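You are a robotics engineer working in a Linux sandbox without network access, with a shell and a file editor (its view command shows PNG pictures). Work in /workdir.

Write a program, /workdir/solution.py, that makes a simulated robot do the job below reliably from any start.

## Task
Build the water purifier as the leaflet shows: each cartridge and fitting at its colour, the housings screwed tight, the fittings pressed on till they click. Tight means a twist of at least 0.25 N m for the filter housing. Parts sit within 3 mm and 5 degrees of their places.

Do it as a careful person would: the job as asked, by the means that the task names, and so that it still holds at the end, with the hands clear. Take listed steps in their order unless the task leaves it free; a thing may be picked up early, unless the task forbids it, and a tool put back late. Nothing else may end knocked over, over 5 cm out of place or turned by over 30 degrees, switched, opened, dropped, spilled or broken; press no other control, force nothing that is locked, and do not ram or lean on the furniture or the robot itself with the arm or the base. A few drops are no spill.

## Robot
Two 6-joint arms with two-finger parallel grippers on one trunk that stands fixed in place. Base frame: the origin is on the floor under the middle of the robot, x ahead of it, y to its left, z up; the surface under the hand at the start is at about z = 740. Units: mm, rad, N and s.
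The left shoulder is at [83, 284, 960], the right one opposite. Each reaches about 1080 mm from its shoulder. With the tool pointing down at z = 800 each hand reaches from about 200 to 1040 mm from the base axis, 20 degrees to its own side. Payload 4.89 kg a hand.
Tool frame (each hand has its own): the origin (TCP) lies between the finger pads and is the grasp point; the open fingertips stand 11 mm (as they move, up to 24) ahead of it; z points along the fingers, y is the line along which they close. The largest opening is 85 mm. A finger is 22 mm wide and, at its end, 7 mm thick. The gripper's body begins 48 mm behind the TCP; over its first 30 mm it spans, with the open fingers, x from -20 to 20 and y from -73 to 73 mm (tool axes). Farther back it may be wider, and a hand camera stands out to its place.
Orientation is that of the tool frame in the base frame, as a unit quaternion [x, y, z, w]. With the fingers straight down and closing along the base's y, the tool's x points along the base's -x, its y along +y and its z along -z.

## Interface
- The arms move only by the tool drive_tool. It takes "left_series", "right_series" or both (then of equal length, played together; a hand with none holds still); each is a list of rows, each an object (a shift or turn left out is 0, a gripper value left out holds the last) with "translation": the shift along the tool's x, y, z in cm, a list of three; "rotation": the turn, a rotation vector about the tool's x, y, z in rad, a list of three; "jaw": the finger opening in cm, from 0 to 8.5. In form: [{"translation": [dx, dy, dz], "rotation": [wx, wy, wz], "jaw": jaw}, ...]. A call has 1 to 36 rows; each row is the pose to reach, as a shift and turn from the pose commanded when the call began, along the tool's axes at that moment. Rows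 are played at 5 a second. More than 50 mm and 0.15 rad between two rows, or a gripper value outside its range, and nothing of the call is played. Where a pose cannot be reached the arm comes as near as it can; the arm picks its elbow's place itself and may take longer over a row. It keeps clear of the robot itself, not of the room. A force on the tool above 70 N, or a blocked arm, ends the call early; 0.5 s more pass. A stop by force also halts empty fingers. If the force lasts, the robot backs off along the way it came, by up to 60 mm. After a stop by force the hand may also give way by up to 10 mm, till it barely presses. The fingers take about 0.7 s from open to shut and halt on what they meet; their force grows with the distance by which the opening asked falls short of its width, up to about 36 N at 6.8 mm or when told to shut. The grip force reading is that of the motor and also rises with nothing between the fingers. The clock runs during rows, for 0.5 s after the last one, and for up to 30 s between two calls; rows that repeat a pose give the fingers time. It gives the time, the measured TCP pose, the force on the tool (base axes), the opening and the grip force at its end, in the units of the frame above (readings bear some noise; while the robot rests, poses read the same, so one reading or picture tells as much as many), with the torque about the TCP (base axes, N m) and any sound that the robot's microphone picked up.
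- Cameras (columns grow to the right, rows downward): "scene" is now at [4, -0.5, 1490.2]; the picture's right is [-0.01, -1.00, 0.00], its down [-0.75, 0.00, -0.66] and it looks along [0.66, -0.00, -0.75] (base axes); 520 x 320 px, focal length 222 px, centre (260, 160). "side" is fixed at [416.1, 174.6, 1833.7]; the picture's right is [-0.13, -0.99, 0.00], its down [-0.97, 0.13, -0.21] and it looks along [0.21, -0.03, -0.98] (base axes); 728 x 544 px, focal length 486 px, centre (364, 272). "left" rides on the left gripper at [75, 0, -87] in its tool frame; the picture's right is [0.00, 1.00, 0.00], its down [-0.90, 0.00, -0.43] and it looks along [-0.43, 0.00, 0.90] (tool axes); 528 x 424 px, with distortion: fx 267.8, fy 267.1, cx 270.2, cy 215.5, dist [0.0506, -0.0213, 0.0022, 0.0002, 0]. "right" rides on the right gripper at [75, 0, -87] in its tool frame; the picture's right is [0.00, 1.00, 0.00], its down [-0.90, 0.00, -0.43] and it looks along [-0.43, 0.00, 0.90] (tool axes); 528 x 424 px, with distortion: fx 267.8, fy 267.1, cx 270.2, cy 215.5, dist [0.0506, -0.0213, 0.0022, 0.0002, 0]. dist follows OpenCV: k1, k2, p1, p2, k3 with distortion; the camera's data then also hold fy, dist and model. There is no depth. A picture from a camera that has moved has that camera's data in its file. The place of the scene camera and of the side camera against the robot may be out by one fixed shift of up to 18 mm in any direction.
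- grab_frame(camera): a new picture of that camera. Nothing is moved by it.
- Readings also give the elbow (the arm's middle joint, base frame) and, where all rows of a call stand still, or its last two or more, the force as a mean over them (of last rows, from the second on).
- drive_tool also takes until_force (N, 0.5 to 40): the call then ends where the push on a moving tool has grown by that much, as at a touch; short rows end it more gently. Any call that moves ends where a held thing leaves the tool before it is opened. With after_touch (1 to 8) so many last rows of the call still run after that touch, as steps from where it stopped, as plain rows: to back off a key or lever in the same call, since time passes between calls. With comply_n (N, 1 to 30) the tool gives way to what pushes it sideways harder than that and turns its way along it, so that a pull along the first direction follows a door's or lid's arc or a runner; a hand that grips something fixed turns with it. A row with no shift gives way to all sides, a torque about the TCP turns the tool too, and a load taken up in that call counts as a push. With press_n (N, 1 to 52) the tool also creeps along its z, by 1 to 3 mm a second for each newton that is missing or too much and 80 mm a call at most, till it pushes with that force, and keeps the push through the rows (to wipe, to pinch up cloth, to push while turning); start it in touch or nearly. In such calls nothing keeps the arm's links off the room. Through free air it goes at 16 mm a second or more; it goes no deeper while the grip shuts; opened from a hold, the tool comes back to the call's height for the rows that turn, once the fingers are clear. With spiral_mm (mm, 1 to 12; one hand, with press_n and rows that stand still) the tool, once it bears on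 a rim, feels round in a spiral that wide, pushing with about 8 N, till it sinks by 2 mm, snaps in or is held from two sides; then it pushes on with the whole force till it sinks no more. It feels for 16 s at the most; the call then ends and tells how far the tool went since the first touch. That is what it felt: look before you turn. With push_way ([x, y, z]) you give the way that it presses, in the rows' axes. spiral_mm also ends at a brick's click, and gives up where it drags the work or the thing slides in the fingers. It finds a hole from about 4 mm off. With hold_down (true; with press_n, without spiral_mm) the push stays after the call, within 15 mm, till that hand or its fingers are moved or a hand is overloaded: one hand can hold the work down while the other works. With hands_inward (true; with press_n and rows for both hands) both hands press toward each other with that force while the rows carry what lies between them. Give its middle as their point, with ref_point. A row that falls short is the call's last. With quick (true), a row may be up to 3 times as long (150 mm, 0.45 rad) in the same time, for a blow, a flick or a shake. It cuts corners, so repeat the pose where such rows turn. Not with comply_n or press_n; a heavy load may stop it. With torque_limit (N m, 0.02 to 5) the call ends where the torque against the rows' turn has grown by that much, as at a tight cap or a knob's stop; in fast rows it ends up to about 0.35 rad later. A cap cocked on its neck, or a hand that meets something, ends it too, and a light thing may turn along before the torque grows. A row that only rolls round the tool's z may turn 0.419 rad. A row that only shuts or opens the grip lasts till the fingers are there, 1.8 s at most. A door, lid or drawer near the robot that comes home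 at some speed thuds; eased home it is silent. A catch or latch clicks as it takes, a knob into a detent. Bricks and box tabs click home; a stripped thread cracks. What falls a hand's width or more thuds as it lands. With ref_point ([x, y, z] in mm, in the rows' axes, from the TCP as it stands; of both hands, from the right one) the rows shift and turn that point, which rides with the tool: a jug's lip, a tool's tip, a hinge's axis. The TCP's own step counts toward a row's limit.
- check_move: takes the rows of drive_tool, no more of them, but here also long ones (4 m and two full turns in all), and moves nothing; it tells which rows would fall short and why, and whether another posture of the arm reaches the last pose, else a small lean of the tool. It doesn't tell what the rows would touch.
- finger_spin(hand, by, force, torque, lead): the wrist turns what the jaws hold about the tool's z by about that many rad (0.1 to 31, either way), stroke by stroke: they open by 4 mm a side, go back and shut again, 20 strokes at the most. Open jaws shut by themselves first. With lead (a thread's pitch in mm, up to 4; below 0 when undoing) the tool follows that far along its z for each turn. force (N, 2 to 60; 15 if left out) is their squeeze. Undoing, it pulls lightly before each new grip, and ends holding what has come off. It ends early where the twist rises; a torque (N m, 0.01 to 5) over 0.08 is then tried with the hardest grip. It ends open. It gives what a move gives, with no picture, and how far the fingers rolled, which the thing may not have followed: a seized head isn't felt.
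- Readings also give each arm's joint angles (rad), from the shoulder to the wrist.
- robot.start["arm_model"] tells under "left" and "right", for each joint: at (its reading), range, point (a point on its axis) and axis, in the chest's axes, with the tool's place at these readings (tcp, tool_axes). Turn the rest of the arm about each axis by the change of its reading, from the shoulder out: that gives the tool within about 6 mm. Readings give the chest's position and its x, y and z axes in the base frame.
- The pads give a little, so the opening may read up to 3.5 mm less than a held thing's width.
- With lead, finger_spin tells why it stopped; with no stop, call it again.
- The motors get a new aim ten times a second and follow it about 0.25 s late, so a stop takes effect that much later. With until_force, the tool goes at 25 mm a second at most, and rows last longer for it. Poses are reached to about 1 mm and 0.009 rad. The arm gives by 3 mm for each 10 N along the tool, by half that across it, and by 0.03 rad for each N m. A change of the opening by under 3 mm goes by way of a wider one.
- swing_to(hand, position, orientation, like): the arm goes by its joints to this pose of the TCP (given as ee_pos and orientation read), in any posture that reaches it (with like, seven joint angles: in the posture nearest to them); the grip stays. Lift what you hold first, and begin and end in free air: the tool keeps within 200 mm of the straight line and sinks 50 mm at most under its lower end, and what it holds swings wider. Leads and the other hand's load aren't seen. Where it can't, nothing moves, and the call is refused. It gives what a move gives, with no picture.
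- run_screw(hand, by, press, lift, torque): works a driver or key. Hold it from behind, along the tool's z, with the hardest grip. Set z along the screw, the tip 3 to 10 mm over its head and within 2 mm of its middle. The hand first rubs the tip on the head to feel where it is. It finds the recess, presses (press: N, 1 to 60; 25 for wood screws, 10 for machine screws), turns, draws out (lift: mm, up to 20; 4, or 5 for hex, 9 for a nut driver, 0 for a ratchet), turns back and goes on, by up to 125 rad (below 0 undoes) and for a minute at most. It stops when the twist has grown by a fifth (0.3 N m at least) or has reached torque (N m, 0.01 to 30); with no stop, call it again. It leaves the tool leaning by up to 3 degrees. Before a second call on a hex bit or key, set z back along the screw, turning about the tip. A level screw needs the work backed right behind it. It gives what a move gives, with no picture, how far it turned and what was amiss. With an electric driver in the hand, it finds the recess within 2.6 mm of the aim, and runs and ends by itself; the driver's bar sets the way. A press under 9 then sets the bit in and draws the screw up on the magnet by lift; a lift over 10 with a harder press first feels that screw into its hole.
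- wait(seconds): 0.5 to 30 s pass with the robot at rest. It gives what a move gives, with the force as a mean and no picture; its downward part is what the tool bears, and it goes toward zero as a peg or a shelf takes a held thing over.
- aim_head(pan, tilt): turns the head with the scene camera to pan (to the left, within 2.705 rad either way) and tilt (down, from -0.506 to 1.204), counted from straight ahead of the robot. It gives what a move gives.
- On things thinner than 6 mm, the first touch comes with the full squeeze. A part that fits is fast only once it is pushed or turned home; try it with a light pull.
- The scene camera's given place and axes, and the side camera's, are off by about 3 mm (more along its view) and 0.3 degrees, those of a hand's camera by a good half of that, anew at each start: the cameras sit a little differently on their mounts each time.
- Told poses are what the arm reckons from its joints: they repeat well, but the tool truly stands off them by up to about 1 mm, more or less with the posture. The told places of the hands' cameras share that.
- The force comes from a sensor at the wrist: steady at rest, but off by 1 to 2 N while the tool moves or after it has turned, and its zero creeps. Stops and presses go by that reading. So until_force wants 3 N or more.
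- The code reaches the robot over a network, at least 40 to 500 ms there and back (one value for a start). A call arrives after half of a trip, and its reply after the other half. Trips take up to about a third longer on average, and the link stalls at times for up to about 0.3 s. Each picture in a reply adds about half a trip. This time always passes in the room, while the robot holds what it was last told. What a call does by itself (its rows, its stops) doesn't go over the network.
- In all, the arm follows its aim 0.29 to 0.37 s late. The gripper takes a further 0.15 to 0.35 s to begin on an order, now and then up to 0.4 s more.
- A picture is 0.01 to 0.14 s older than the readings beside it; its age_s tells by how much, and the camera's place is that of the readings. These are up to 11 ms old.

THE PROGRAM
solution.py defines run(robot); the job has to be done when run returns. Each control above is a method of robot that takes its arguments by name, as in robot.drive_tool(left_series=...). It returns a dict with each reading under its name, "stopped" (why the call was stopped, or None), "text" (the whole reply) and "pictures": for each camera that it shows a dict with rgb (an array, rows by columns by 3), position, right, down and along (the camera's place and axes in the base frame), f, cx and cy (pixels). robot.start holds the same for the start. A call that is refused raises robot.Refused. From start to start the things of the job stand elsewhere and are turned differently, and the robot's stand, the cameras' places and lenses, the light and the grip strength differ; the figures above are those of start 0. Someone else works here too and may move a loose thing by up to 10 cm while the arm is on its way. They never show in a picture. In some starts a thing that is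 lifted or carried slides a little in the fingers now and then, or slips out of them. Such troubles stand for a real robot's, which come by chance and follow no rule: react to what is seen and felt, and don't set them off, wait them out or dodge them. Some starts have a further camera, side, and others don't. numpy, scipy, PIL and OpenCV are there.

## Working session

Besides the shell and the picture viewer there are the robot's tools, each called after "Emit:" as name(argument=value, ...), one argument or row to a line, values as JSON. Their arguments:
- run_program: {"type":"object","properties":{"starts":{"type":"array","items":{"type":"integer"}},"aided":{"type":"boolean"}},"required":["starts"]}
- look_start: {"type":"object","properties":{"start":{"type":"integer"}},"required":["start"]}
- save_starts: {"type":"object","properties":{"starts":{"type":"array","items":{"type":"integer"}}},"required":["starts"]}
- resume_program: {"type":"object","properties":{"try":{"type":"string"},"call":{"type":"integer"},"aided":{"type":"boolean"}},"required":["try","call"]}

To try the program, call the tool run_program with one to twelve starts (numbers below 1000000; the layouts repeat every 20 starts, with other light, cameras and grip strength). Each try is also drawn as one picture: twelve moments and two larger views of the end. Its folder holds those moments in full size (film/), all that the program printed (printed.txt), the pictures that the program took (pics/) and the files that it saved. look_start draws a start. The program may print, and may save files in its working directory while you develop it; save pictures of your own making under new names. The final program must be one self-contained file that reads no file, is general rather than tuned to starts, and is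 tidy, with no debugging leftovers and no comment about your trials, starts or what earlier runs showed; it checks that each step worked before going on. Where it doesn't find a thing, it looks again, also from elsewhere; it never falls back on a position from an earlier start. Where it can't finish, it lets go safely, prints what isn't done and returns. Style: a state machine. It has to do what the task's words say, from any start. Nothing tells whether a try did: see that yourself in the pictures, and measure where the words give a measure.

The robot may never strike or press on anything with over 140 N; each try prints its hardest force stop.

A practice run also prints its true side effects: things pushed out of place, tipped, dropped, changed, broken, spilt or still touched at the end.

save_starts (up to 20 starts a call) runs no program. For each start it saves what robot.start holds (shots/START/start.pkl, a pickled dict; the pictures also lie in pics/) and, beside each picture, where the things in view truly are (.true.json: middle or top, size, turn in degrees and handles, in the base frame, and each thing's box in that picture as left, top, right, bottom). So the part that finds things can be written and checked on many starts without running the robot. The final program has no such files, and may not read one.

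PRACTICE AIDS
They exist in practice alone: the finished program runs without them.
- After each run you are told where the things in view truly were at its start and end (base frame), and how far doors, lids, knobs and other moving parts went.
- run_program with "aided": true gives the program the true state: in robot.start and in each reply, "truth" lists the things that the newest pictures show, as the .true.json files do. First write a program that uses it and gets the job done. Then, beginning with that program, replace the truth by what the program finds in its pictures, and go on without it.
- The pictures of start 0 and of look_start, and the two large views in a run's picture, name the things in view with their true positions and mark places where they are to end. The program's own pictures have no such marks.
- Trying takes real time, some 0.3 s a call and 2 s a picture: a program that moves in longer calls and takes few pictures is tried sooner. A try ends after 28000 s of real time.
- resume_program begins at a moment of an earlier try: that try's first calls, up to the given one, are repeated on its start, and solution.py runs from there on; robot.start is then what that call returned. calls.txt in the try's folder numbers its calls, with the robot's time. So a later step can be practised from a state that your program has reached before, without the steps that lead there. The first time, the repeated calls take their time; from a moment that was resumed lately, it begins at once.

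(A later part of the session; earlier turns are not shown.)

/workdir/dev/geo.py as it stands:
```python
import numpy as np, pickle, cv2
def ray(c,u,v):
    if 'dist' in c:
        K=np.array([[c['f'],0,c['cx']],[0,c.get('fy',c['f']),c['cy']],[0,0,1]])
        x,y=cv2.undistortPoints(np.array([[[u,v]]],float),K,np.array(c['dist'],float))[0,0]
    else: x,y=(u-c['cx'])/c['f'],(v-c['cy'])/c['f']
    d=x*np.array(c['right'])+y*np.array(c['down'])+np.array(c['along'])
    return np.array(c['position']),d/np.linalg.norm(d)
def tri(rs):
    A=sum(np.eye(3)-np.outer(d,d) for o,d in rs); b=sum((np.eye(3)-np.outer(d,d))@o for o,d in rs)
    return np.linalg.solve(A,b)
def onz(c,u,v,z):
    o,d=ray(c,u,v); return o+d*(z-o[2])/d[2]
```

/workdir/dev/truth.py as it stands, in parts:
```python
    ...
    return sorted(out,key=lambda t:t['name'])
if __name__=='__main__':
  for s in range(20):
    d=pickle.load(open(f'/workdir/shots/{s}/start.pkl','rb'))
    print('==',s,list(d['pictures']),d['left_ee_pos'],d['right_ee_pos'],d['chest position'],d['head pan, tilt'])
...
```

```bash
cd /workdir; cat > dev/xlib.py <<'E'
import numpy as np, cv2, pickle, time, os
from scipy.spatial.transform import Rotation as Rot
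np.set_printoptions(precision=2,suppress=True,linewidth=160)
DOWN=np.array([[-1,0,0],[0,1,0],[0,0,-1.]])
CAMP=np.array([75.6,0,-87.2]); CAMA=np.array([-0.431,0,0.902])
def Rz(d): return Rot.from_euler('z',d,degrees=True).as_matrix()
def Ry(d): return Rot.from_euler('y',d,degrees=True).as_matrix()
def Rx(d): return Rot.from_euler('x',d,degrees=True).as_matrix()
class X:
    def __init__(s,robot):
        s.r=robot; s.last=robot.start; s.n=0; s.shots={}
    def pose(s,h):
        return np.array(s.last[h+'_ee_pos']),Rot.from_quat(s.last[h+'_orientation']).as_matrix()
    def call(s,name,**k):
        o=getattr(s.r,name)(**k)
        if 'left_ee_pos' in o: s.last=o
        return o
    def move(s,h,p,R=None,jaw=None,step=40,rstep=0.14,hold=0,**k):
        p0,R0=s.pose(h); R=R0 if R is None else R
        d=R0.T@(np.array(p,float)-p0); w=Rot.from_matrix(R0.T@R).as_rotvec()
        n=int(max(1,np.ceil(np.linalg.norm(d)/step),np.ceil(np.linalg.norm(w)/rstep)))
        rows=[]
        for i in list(range(1,min(n,36-hold)+1))+[min(n,36-hold)]*hold:
            r={'translation':list(d*i/n/10),'rotation':list(w*i/n)}
            if jaw is not None: r['jaw']=jaw/10
            rows.append(r)
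        o=s.call('drive_tool',**{h+'_series':rows},**k)
        if n>36-hold and not o['stopped']: return s.move(h,p,R,jaw,step,rstep,hold,**k)
        if o['stopped']: print('STOP',o['stopped'])
        return o
    def rel(s,h,d=(0,0,0),w=(0,0,0),n=1,jaw=None,hold=0,**k):
        p0,R0=s.pose(h); d=R0.T@np.array(d,float); w=R0.T@np.array(w,float); rows=[]
        for i in list(range(1,n+1))+[n]*hold:
            r={'translation':list(d*i/n/10),'rotation':list(w*i/n)}
            if jaw is not None: r['jaw']=jaw/10
            rows.append(r)
        return s.call('drive_tool',**{h+'_series':rows},**k)
    def jaw(s,h,j): return s.call('drive_tool',**{h+'_series':[{'jaw':j/10}]})
    def view(s,h,pt,R,dist,**k):
        cam=np.array(pt,float)-R@CAMA*dist
        return s.move(h,cam-R@CAMP,R,**k)
    def shot(s,cam,name):
        o=s.call('grab_frame',camera=cam); p=o['pictures'][cam]
        cv2.imwrite(name+'.png',p['rgb'][:,:,::-1])
        p=dict(p); p['truth']=o.get('truth'); p['last']={k:v for k,v in s.last.items() if k!='pictures'}
        pickle.dump(p,open(name+'.pkl','wb'))
        return o
    def say(s,o,h,tag=''):
        t=[l for l in o['text'].split('\n') if not l.startswith(('left_','right_','chest','head pan','t:'))]
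        print(f"[{tag}] t={o.get('t')} p={o.get(h+'_ee_pos')} F={o.get(h+'_ft_force')} T={o.get(h+'_wrist_torque')} w={o.get(h+'_width')} g={o.get(h+'_finger_force')} stop={o['stopped']} |",' | '.join(t)[:700])
E
cat > dev/x1.py <<'E'
def run(robot):
    x=X(robot); print(os.getcwd(),os.listdir('.'))
    print(robot.start.keys()); print(robot.start.get('truth'))
    o=x.move('right',[450,-450,1100],DOWN); print(o['text']); print(o.keys(),o['pictures'].keys())
    c=np.array([948,88,866.]); up=np.array([.5,0,.866]); lf=np.array([-0.03,1,0])
    R=Ry(-30)@DOWN
    k=0
    for i in (1,0,-1):
        for j in (1,0,-1):
            pt=c+up*(i*88+12)+lf*j*135
            o=x.view('left',pt,R if i>=0 else Ry(-18)@DOWN,165 if i>=0 else 175)
            o=x.shot('left',f'leaf{k}'); k+=1
    print(o['text'],o.keys())
    x.move('left',[700,60,1000],DOWN)
    for n,pt in [('base',[690,44,770]),('rings',[600,340,750]),('bung',[540,37,750])]:
        x.view('left',pt,DOWN,230); x.shot('left',n)
    x.move('left',[600,400,1050],DOWN)
    x.view('left',[760,370,800],DOWN,260); x.shot('left','hous')
    for n,pt,d in [('knob',[560,-56,750],170),('elbow',[575,-206,750],170),('spout',[700,-280,800],260),('gauge',[945,-232,750],280)]:
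        x.view('right',pt,DOWN,330)
        x.view('right',pt,DOWN,d); x.shot('right',n)
        x.view('right',pt,DOWN,330)
    print(robot.check_move(right_series=[{'translation':[-50,0,0]}]))
    print(robot.check_move(right_series=[{'translation':[5,0,0]}]))
E
cat dev/xlib.py dev/x1.py > solution.py
```

```text
(no output)
```

Emit:
run_program(
  starts=[0],
  aided=true,
)

```text
start 0: the program ran to its end; ended at 59 s after 47 calls; force stops 0; side effects: none; picture: runs/002_start0/film.png
truly, at the start (base frame, mm): purifier base middle [670.0, 44.0, 768.0], turned -96.0 degrees; sealing ring middle [583.0, 430.0, 754.0], turned -90.0 degrees; sediment cartridge middle [678.0, -341.0, 789.0], turned -142.0 degrees; top bung middle [492.0, 265.0, 750.0], turned -3.0 degrees; sealing ring middle [583.0, 340.0, 754.0], turned -90.0 degrees; carbon cartridge middle [702.0, -194.0, 789.0], turned -66.0 degrees; top bung middle [528.0, 37.0, 750.0], turned -106.0 degrees; sealing ring middle [583.0, 250.0, 754.0], turned -90.0 degrees; membrane cartridge middle [810.0, -284.0, 789.0], turned 77.0 degrees; top bung middle [821.0, 55.0, 750.0], turned 159.0 degrees; filter housing middle [746.0, 429.0, 801.0], turned 162.0 degrees; filter housing middle [894.0, 392.0, 797.0], turned -177.0 degrees; filter housing middle [763.0, 315.0, 801.0], turned 135.0 degrees; inlet elbow middle [568.0, -206.0, 760.0], turned -131.0 degrees; pressure gauge middle [940.0, -232.0, 754.0], turned 48.0 degrees; tap knob middle [552.0, -56.0, 753.0], turned 41.0 degrees
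truly, at the end (base frame, mm): purifier base middle [670.0, 44.0, 768.0], turned -96.0 degrees; sealing ring middle [583.0, 430.0, 754.0], turned -90.0 degrees; sediment cartridge middle [678.0, -341.0, 789.0], turned -142.0 degrees; top bung middle [492.0, 265.0, 750.0], turned -3.0 degrees; sealing ring middle [583.0, 340.0, 754.0], turned -90.0 degrees; carbon cartridge middle [702.0, -194.0, 789.0], turned -66.0 degrees; top bung middle [528.0, 37.0, 750.0], turned -106.0 degrees; sealing ring middle [583.0, 250.0, 754.0], turned -90.0 degrees; membrane cartridge middle [810.0, -284.0, 789.0], turned 77.0 degrees; top bung middle [821.0, 55.0, 750.0], turned 159.0 degrees; filter housing middle [746.0, 429.0, 801.0], turned 162.0 degrees; filter housing middle [894.0, 392.0, 797.0], turned -177.0 degrees; filter housing middle [763.0, 315.0, 801.0], turned 135.0 degrees; inlet elbow middle [568.0, -206.0, 760.0], turned -131.0 degrees; pressure gauge middle [940.0, -232.0, 754.0], turned 48.0 degrees; tap knob middle [552.0, -56.0, 753.0], turned 41.0 degrees
 753.0], 'size': [28.0, 28.0, 27.0], 'yaw': 41.0, 'tilt': 0, 'foot_top_z': [740.0, 767.0]}], 'pictures': {}}
{'stopped': None, 'text': 'every row is in reach', 'every row is in reach': '', 'truth': [{'name': 'purifier base', 'centre': [670.0, 44.0, 768.0], 'size': [256.0, 136.0, 57.0], 'yaw': -96.0, 'tilt': 0, 'foot_top_z': [740.0, 797.0]}, {'name': 'sealing ring', 'centre': [583.0, 430.0, 754.0], 'size': [59.0, 59.0, 3.0], 'yaw': -90.0, 'tilt': 0, 'foot_top_z': [753.0, 756.0]}, {'name': 'sediment cartridge', 'centre': [678.0, -341.0, 789.0], 'size': [40.0, 38.0, 90.0], 'yaw': -142.0, 'tilt': 0, 'foot_top_z': [744.0, 834.0]}, {'name': 'top bung', 'centre': [492.0, 265.0, 750.0], 'size': [24.0, 24.0, 20.0],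 'yaw': -3.0, 'tilt': 0, 'foot_top_z': [740.0, 760.0]}, {'name': 'sealing ring', 'centre': [583.0, 340.0, 754.0], 'size': [59.0, 59.0, 3.0], 'yaw': -90.0, 'tilt': 0, 'foot_top_z': [753.0, 756.0]}, {'name': 'carbon cartridge', 'centre': [702.0, -194.0, 789.0], 'size': [40.0, 38.0, 90.0], 'yaw': -66.0, 'tilt': 0, 'foot_top_z': [744.0, 834.0]}, {'name': 'top bung', 'centre': [528.0, 37.0, 750.0], 'size': [24.0, 24.0, 20.0], 'yaw': -106.0, 'tilt': 0, 'foot_top_z': [740.0, 760.0]}, {'name': 'sealing ring', 'centre': [583.0, 250.0, 754.0], 'size': [59.0, 59.0, 3.0], 'yaw': -90.0, 'tilt': 0, 'foot_top_z': [753.0, 756.0]}, {'name': 'membrane cartridge', 'centre': [810.0, -284.0, 789.0], 'size': [40.0, 38.0, 90.0], 'yaw': 77.0, 'tilt': 0, 'foot_top_z': [744.0, 834.0]}, {'name': 'top bung', 'centre': [821.0, 55.0, 750.0], 'size': [24.0, 24.0, 20.0], 'yaw': 159.0, 'tilt': 0, 'foot_top_z': [740.0, 760.0]}, {'name': 'filter housing', 'centre': [746.0, 429.0, 801.0], 'size': [58.0, 58.0, 115.0], 'yaw': 162.0, 'tilt': 0, 'foot_top_z': [744.0, 859.0]}, {'name': 'filter housing', 'centre': [894.0, 392.0, 797.0], 'size': [58.0, 58.0, 115.0], 'yaw': -177.0, 'tilt': 0, 'foot_top_z': [740.0, 855.0]}, {'name': 'filter housing', 'centre': [763.0, 315.0, 801.0], 'size': [58.0, 58.0, 115.0], 'yaw': 135.0, 'tilt': 0, 'foot_top_z': [744.0, 859.0]}, {'name': 'inlet elbow', 'centre': [568.0, -206.0, 760.0], 'size': [32.0, 19.0, 33.0], 'yaw': -131.0, 'tilt': 0, 'foot_top_z': [744.0, 777.0]}, {'name': 'pressure gauge', 'centre': [940.0, -232.0, 754.0], 'size': [35.0, 35.0, 29.0], 'yaw': 48.0, 'tilt': 0, 'foot_top_z': [740.0, 769.0]}, {'name': 'tap knob', 'centre': [552.0, -56.0, 753.0], 'size': [28.0, 28.0, 27.0], 'yaw': 41.0, 'tilt': 0, 'foot_top_z': [740.0, 767.0]}], 'pictures': {}}
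```

```bash
cd /workdir; ls -R runs/002_start0 | head -80; cut -c1-600 runs/002_start0/printed.txt; head -20 runs/002_start0/calls.txt | cut -c1-300
```

```text
runs/002_start0:
base.pkl
base.png
bung.pkl
bung.png
calls.txt
elbow.pkl
elbow.png
film
film.png
gauge.pkl
gauge.png
hous.pkl
hous.png
knob.pkl
knob.png
leaf0.pkl
leaf0.png
leaf1.pkl
leaf1.png
leaf2.pkl
leaf2.png
leaf3.pkl
leaf3.png
leaf4.pkl
leaf4.png
leaf5.pkl
leaf5.png
leaf6.pkl
leaf6.png
leaf7.pkl
leaf7.png
leaf8.pkl
leaf8.png
pics
printed.txt
rings.pkl
rings.png
solution.py
spout.pkl
spout.png

runs/002_start0/film:
00_0s.png
01_5s.png
02_11s.png
03_19s.png
04_25s.png
05_32s.png
06_32s.png
07_37s.png
08_44s.png
09_49s.png
10_56s.png
11_59s.png

runs/002_start0/pics:
000_left.json
000_left.png
000_right.json
000_right.png
000_scene.json
000_scene.png
000_side.json
000_side.png
004_left.json
004_left.png
006_left.json
006_left.png
008_left.json
008_left.png
011_left.json
011_left.png
013_left.json
013_left.png
015_left.json
015_left.png
018_left.json
018_left.png
020_left.json
/workdir/runs/002_start0 ['.link', 'solution.py', 'printed.txt', 'pics']
dict_keys(['stopped', 'text', 't', 'left_ee_pos', 'left_orientation', 'left_ft_force', 'left_wrist_torque', 'left_width', 'left_finger_force', 'left_joint angles', 'left_elbow', 'right_ee_pos', 'right_orientation', 'right_ft_force', 'right_wrist_torque', 'right_width', 'right_finger_force', 'right_joint angles', 'right_elbow', 'chest position', 'chest axes', 'head pan, tilt', 'truth', 'pictures', 'arm_model'])
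[{'name': 'purifier base', 'centre': [670.0, 44.0, 768.0], 'size': [256.0, 136.0, 57.0], 'yaw': -96.0, 'tilt': 0, 'foot_top_z': [740.0, 797.0]}, {'name': 'sealing ring', 'centre': [583.0, 430.0, 754.0], 'size': [59.0, 59.0, 3.0], 'yaw': -90.0, 'tilt': 0, 'foot_top_z': [753.0, 756.0]}, {'name': 'sediment cartridge', 'centre': [678.0, -341.0, 789.0], 'size': [40.0, 38.0, 90.0], 'yaw': -142.0, 'tilt': 0, 'foot_top_z': [744.0, 834.0]}, {'name': 'top bung', 'centre': [492.0, 265.0, 750.0], 'size': [24.0, 24.0, 20.0], 'yaw': -3.0, 'tilt': 0, 'foot_top_z': [740.0, 760.0]}, {'name': 'sealing ring', 'c
t: 2.4
left_ee_pos: [658.9, 385.4, 991.1]
left_orientation: [0.0, 1.0, 0.0, 0.0]
left_ft_force: [0.1, 0.4, 0.1]
left_wrist_torque: [-0.05, 0.01, 0.01]
left_width: 85.2
left_finger_force: 0.0
left_joint angles: [-0.168, 0.278, 0.0, 1.646, 1.923, 1.571, -0.168]
left_elbow: [175.9, 433.0, 1369.1]
right_ee_pos: [449.8, -449.6, 1099.5]
right_orientation: [0.0, 1.0, 0.001, 0.001]
right_ft_force: [-0.3, 1.2, 0.3]
right_wrist_torque: [-0.18, -0.05, 0.0]
right_width: 85.2
right_finger_force: 0.1
right_joint angles: [-0.428, -0.297, 0.0, 1.93, 1.635, 1.569, -0.428]
right_elbow: [-50.0, -362.0, 1366.0]
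right joints allow a turn about the tool's z of: [3.491, -2.618]
chest position: [-0.2, -0.1, 959.6]
chest axes: [[1.0, -0.0001, 0.0], [0.0001, 1.0, 0.0], [0.0, 0.0, 1.0]]
head pan, tilt: [-0.005, 0.852]
dict_keys(['stopped', 'text', 't', 'left_ee_pos', 'left_orientation', 'left_ft_force', 'left_wrist_torque', 'left_width', 'left_finger_force', 'left_joint angles', 'left_elbow', 'right_ee_pos', 'right_orientation', 'right_ft_force', 'right_wrist_torque', 'right_width', 'right_finger_force', 'right_joint angles', 'right_elbow', "right joints allow a turn about the tool's z of", 'chest position', 'chest axes', 'head pan, tilt', 'truth', 'pictures']) dict_keys([])
taken dict_keys(['stopped', 'text', 'taken', 'truth', 'pictures'])
{'stopped': None, 'text': 'right hand would fall short: row 1 (row 1: joint 3 at its end (1 is at the shoulder); short by 446.0 mm and 0.0 rad; no clear posture reaches the last pose from here)', 'right hand would fall short': 'row 1 (row 1: joint 3 at its end (1 is at the shoulder); short by 446.0 mm and 0.0 rad; no clear posture reaches the last pose from here)', 'truth': [{'name': 'purifier base', 'centre': [670.0, 44.0, 768.0], 'size': [256.0, 136.0, 57.0], 'yaw': -96.0, 'tilt': 0, 'foot_top_z': [740.0, 797.0]}, {'name': 'sealing ring', 'centre': [583.0, 430.0, 754.0], 'size': [59.0, 59.0,
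{'stopped': None, 'text': 'every row is in reach', 'every row is in reach': '', 'truth': [{'name': 'purifier base', 'centre': [670.0, 44.0, 768.0], 'size': [256.0, 136.0, 57.0], 'yaw': -96.0, 'tilt': 0, 'foot_top_z': [740.0, 797.0]}, {'name': 'sealing ring', 'centre': [583.0, 430.0, 754.0], 'size': [59.0, 59.0, 3.0], 'yaw': -90.0, 'tilt': 0, 'foot_top_z': [753.0, 756.0]}, {'name': 'sediment cartridge', 'centre': [678.0, -341.0, 789.0], 'size': [40.0, 38.0, 90.0], 'yaw': -142.0, 'tilt': 0, 'foot_top_z': [744.0, 834.0]}, {'name': 'top bung', 'centre': [492.0, 265.0, 750.0], 'size': [24.0, 24.0, 
1 2.4 s drive_tool
2 5.1 s drive_tool
3 5.3 s grab_frame
4 6.9 s drive_tool
5 7.1 s grab_frame
6 8.7 s drive_tool
7 8.8 s grab_frame
8 11.2 s drive_tool
9 11.3 s grab_frame
10 13.9 s drive_tool
11 14.1 s grab_frame
12 15.7 s drive_tool
13 15.8 s grab_frame
14 19.2 s drive_tool
15 19.3 s grab_frame
16 21.1 s drive_tool
17 21.3 s grab_frame
18 22.9 s drive_tool
19 23.1 s grab_frame
20 25.4 s drive_tool
```

```bash
cd /workdir; python3 -c "
import cv2,numpy as np
d='runs/002_start0/'
ims=[cv2.resize(cv2.imread(d+f'leaf{k}.png')[::-1,::-1][110:330,110:410],None,fx=2.4,fy=2.4,interpolation=cv2.INTER_CUBIC) for k in range(9)]
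cv2.imwrite('pics/leaf.png',np.vstack([np.hstack(ims[i*3:i*3+3]) for i in range(3)]))
ims=[cv2.imread(d+n+'.png')[::-1,::-1] for n in 'base rings bung hous knob elbow spout gauge'.split()]
cv2.imwrite('pics/parts.png',np.vstack([np.hstack(ims[:4]),np.hstack(ims[4:])]))
"
```

```text
(no output)
```

View /workdir/pics/leaf.png

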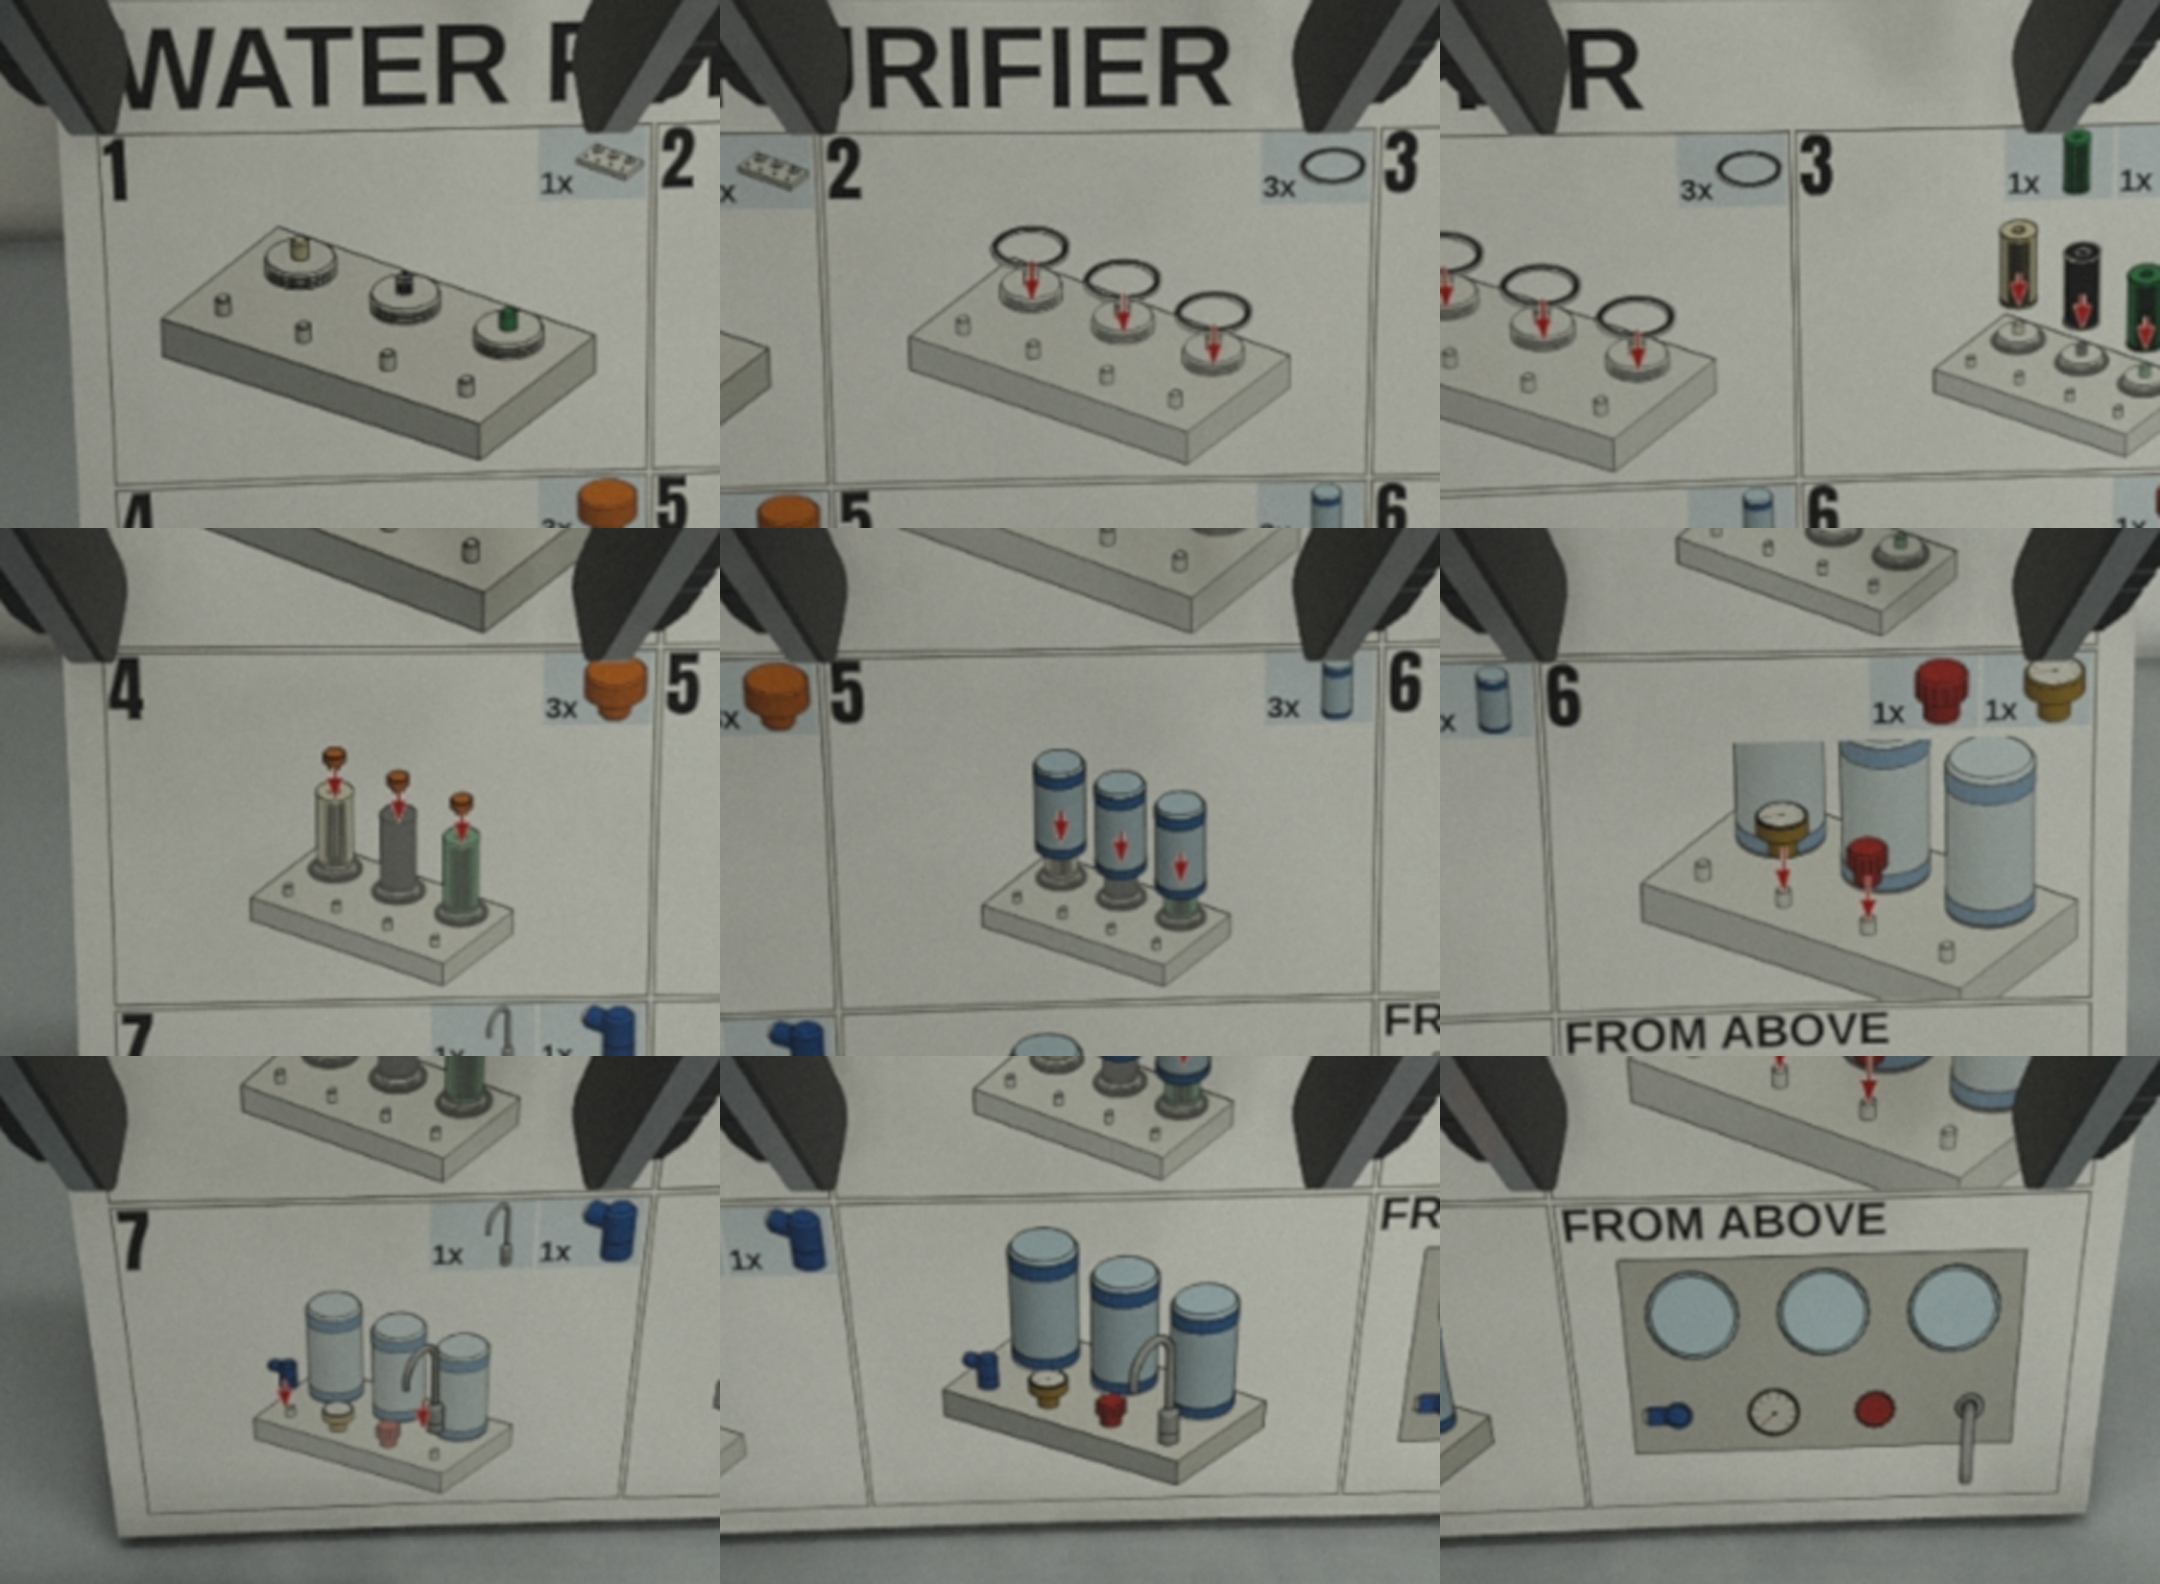

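View /workdir/pics/parts.png

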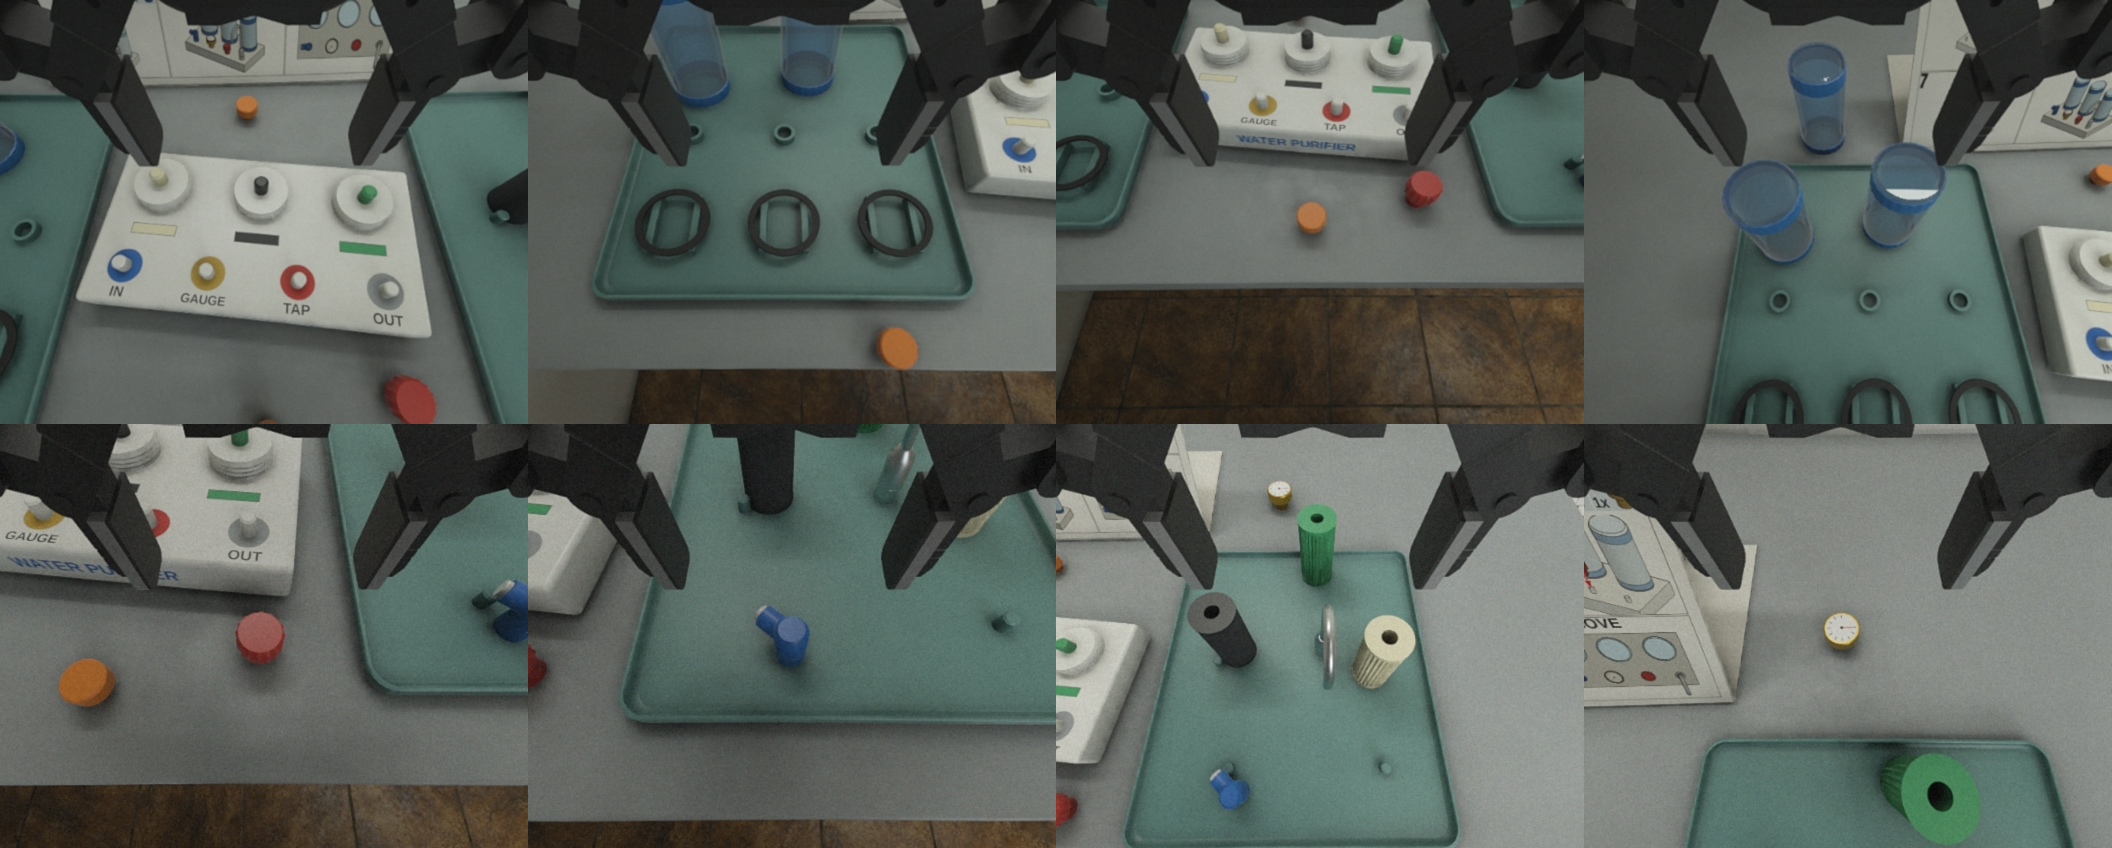

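View /workdir/runs/002_start0/film.png

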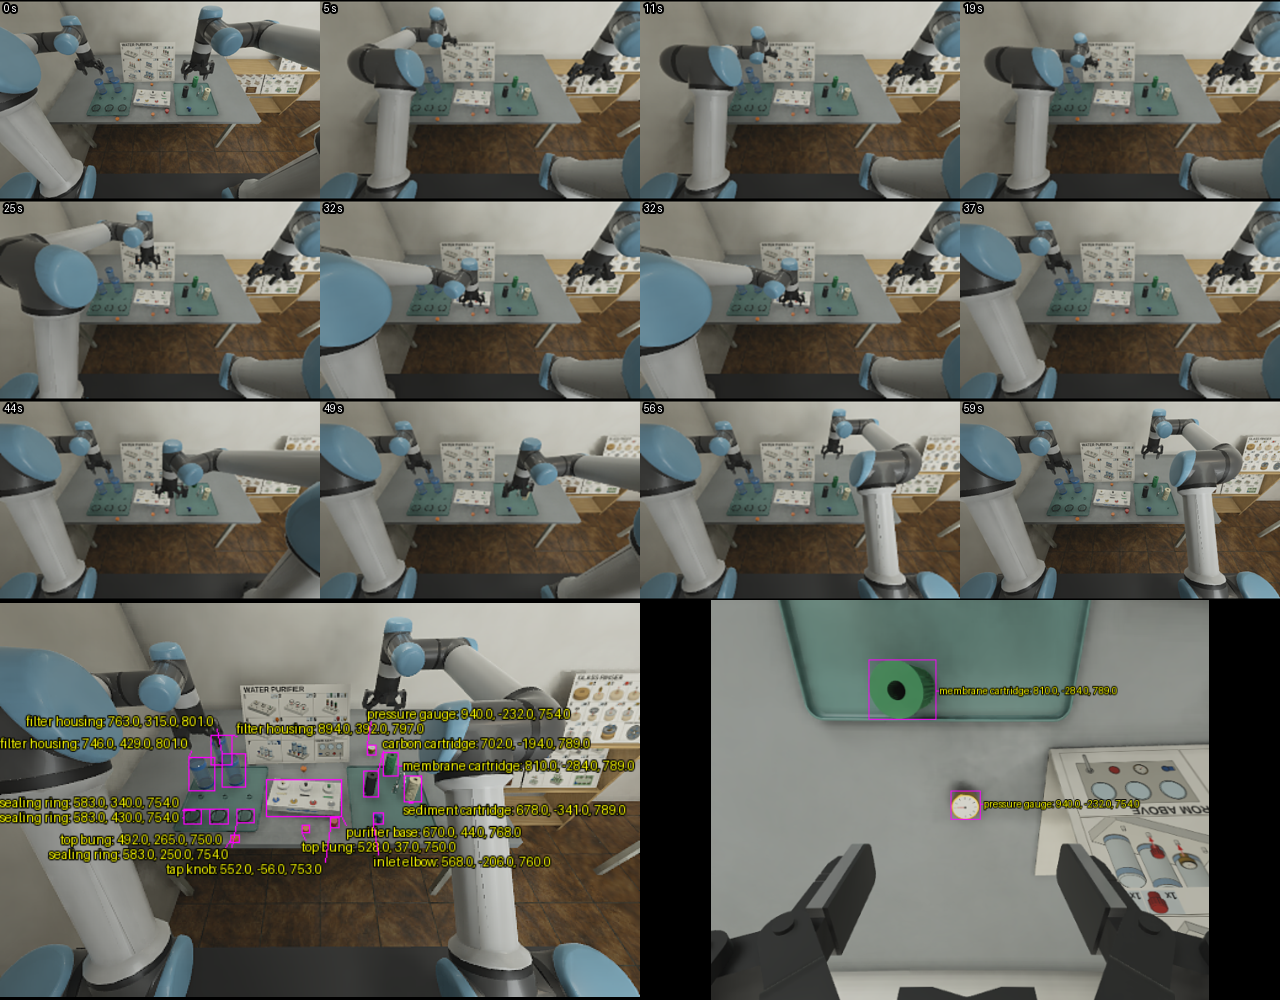

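```bash
cd /workdir; ls -la --time-style=full-iso runs/002_start0 | head -50; cat > dev/top.py <<'E'
import sys; sys.path.insert(0,'/workdir/dev')
from geo import *
def proj(c,P):
    q=(np.asarray(P,float)-c['position'])@np.array([c['right'],c['down'],c['along']]).T
    x,y=q[...,0]/q[...,2],q[...,1]/q[...,2]
    if 'dist' in c:
        k1,k2,p1,p2,k3=c['dist']; r=x*x+y*y; s=1+k1*r+k2*r*r+k3*r**3
        x,y=x*s+2*p1*x*y+p2*(r+2*x*x),y*s+p1*(r+2*y*y)+2*p2*x*y
    return np.stack([x*c['f']+c['cx'],y*c.get('fy',c['f'])+c['cy']],-1)
def top(c,x0,x1,y0,y1,z,res):
    X,Y=np.meshgrid(np.arange(x1,x0,-res),np.arange(y1,y0,-res),indexing='ij')
    uv=proj(c,np.stack([X,Y,X*0+z],-1)).astype(np.float32)
    return cv2.remap(c['rgb'],uv[...,0],uv[...,1],cv2.INTER_CUBIC)[:,:,::-1].copy()
if __name__=='__main__':
    ims=[]
    for s in range(20):
        c=pickle.load(open(f'shots/{s}/start.pkl','rb'))['pictures']['side']
        im=top(c,250,1250,-800,700,745,2.2); cv2.putText(im,str(s),(5,25),0,1,(0,0,255),2); ims.append(im)
    ims+= [ims[0]*0]*4
    for k in range(2):
        cv2.imwrite(f'pics/top{k}.png',np.vstack([np.hstack(ims[k*12+i*3:k*12+i*3+3]) for i in range(4 if k==0 else 3)]))
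E
python3 dev/top.py
```

```text
total 17844
drwxr-xr-x 4 agent agent    4096 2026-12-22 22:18:35.329819397 +0000 .
drwxr-xr-x 3 agent agent    4096 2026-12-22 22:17:18.561822845 +0000 ..
-rw-r--r-- 1 agent agent  678275 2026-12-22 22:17:51.064451243 +0000 base.pkl
-rw-r--r-- 1 agent agent  299244 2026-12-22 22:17:51.061821386 +0000 base.png
-rw-r--r-- 1 agent agent  678279 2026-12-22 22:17:57.624449509 +0000 bung.pkl
-rw-r--r-- 1 agent agent  286820 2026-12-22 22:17:57.617821091 +0000 bung.png
-rw-r--r-- 1 agent agent     971 1970-01-01 00:00:00.000000000 +0000 calls.txt
-rw-r--r-- 1 agent agent  678285 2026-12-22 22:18:13.581820374 +0000 elbow.pkl
-rw-r--r-- 1 agent agent  323175 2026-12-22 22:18:13.577820374 +0000 elbow.png
drwxr-xr-x 2 agent agent    4096 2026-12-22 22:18:35.317819398 +0000 film
-rw-r--r-- 1 agent agent 1368901 1970-01-01 00:00:00.000000000 +0000 film.png
-rw-r--r-- 1 agent agent  678289 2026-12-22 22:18:24.345289023 +0000 gauge.pkl
-rw-r--r-- 1 agent agent  331343 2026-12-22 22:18:24.341819891 +0000 gauge.png
-rw-r--r-- 1 agent agent  678298 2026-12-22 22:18:02.916624461 +0000 hous.pkl
-rw-r--r-- 1 agent agent  294489 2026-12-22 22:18:02.913820853 +0000 hous.png
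-rw-r--r-- 1 agent agent  678282 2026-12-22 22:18:08.173466206 +0000 knob.pkl
-rw-r--r-- 1 agent agent  332476 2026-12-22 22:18:08.169820617 +0000 knob.png
-rw-r--r-- 1 agent agent  678298 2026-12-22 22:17:25.863268662 +0000 leaf0.pkl
-rw-r--r-- 1 agent agent  299418 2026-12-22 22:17:25.857822517 +0000 leaf0.png
-rw-r--r-- 1 agent agent  678301 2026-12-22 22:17:28.001822421 +0000 leaf1.pkl
-rw-r--r-- 1 agent agent  311167 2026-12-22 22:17:27.997822421 +0000 leaf1.png
-rw-r--r-- 1 agent agent  678580 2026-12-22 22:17:30.508288415 +0000 leaf2.pkl
-rw-r--r-- 1 agent agent  311678 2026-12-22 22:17:30.505822309 +0000 leaf2.png
-rw-r--r-- 1 agent agent  678291 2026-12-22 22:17:33.831060970 +0000 leaf3.pkl
-rw-r--r-- 1 agent agent  309464 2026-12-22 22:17:33.825822160 +0000 leaf3.png
-rw-r--r-- 1 agent agent  678281 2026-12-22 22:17:36.943297880 +0000 leaf4.pkl
-rw-r--r-- 1 agent agent  327369 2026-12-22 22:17:36.937822020 +0000 leaf4.png
-rw-r--r-- 1 agent agent  678297 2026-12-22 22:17:39.151243636 +0000 leaf5.pkl
-rw-r--r-- 1 agent agent  321127 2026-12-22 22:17:39.145821921 +0000 leaf5.png
-rw-r--r-- 1 agent agent  678279 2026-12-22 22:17:42.218849095 +0000 leaf6.pkl
-rw-r--r-- 1 agent agent  290895 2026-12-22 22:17:42.213821783 +0000 leaf6.png
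-rw-r--r-- 1 agent agent  678290 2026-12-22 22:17:44.318908738 +0000 leaf7.pkl
-rw-r--r-- 1 agent agent  305575 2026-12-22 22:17:44.313821689 +0000 leaf7.png
-rw-r--r-- 1 agent agent  678298 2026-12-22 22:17:46.352498795 +0000 leaf8.pkl
-rw-r--r-- 1 agent agent  300466 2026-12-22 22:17:46.349821597 +0000 leaf8.png
drwxr-xr-x 2 agent agent    4096 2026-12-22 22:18:24.323966016 +0000 pics
-rw-r--r-- 1 agent agent    9178 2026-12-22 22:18:26.017014766 +0000 printed.txt
-rw-r--r-- 1 agent agent  678302 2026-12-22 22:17:54.402551187 +0000 rings.pkl
-rw-r--r-- 1 agent agent  280415 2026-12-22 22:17:54.397821236 +0000 rings.png
-rw-r--r-- 1 agent agent    4022 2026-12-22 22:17:18.569125522 +0000 solution.py
-rw-r--r-- 1 agent agent  678286 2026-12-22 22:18:18.458295524 +0000 spout.pkl
-rw-r--r-- 1 agent agent  341197 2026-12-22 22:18:18.453820155 +0000 spout.png
```

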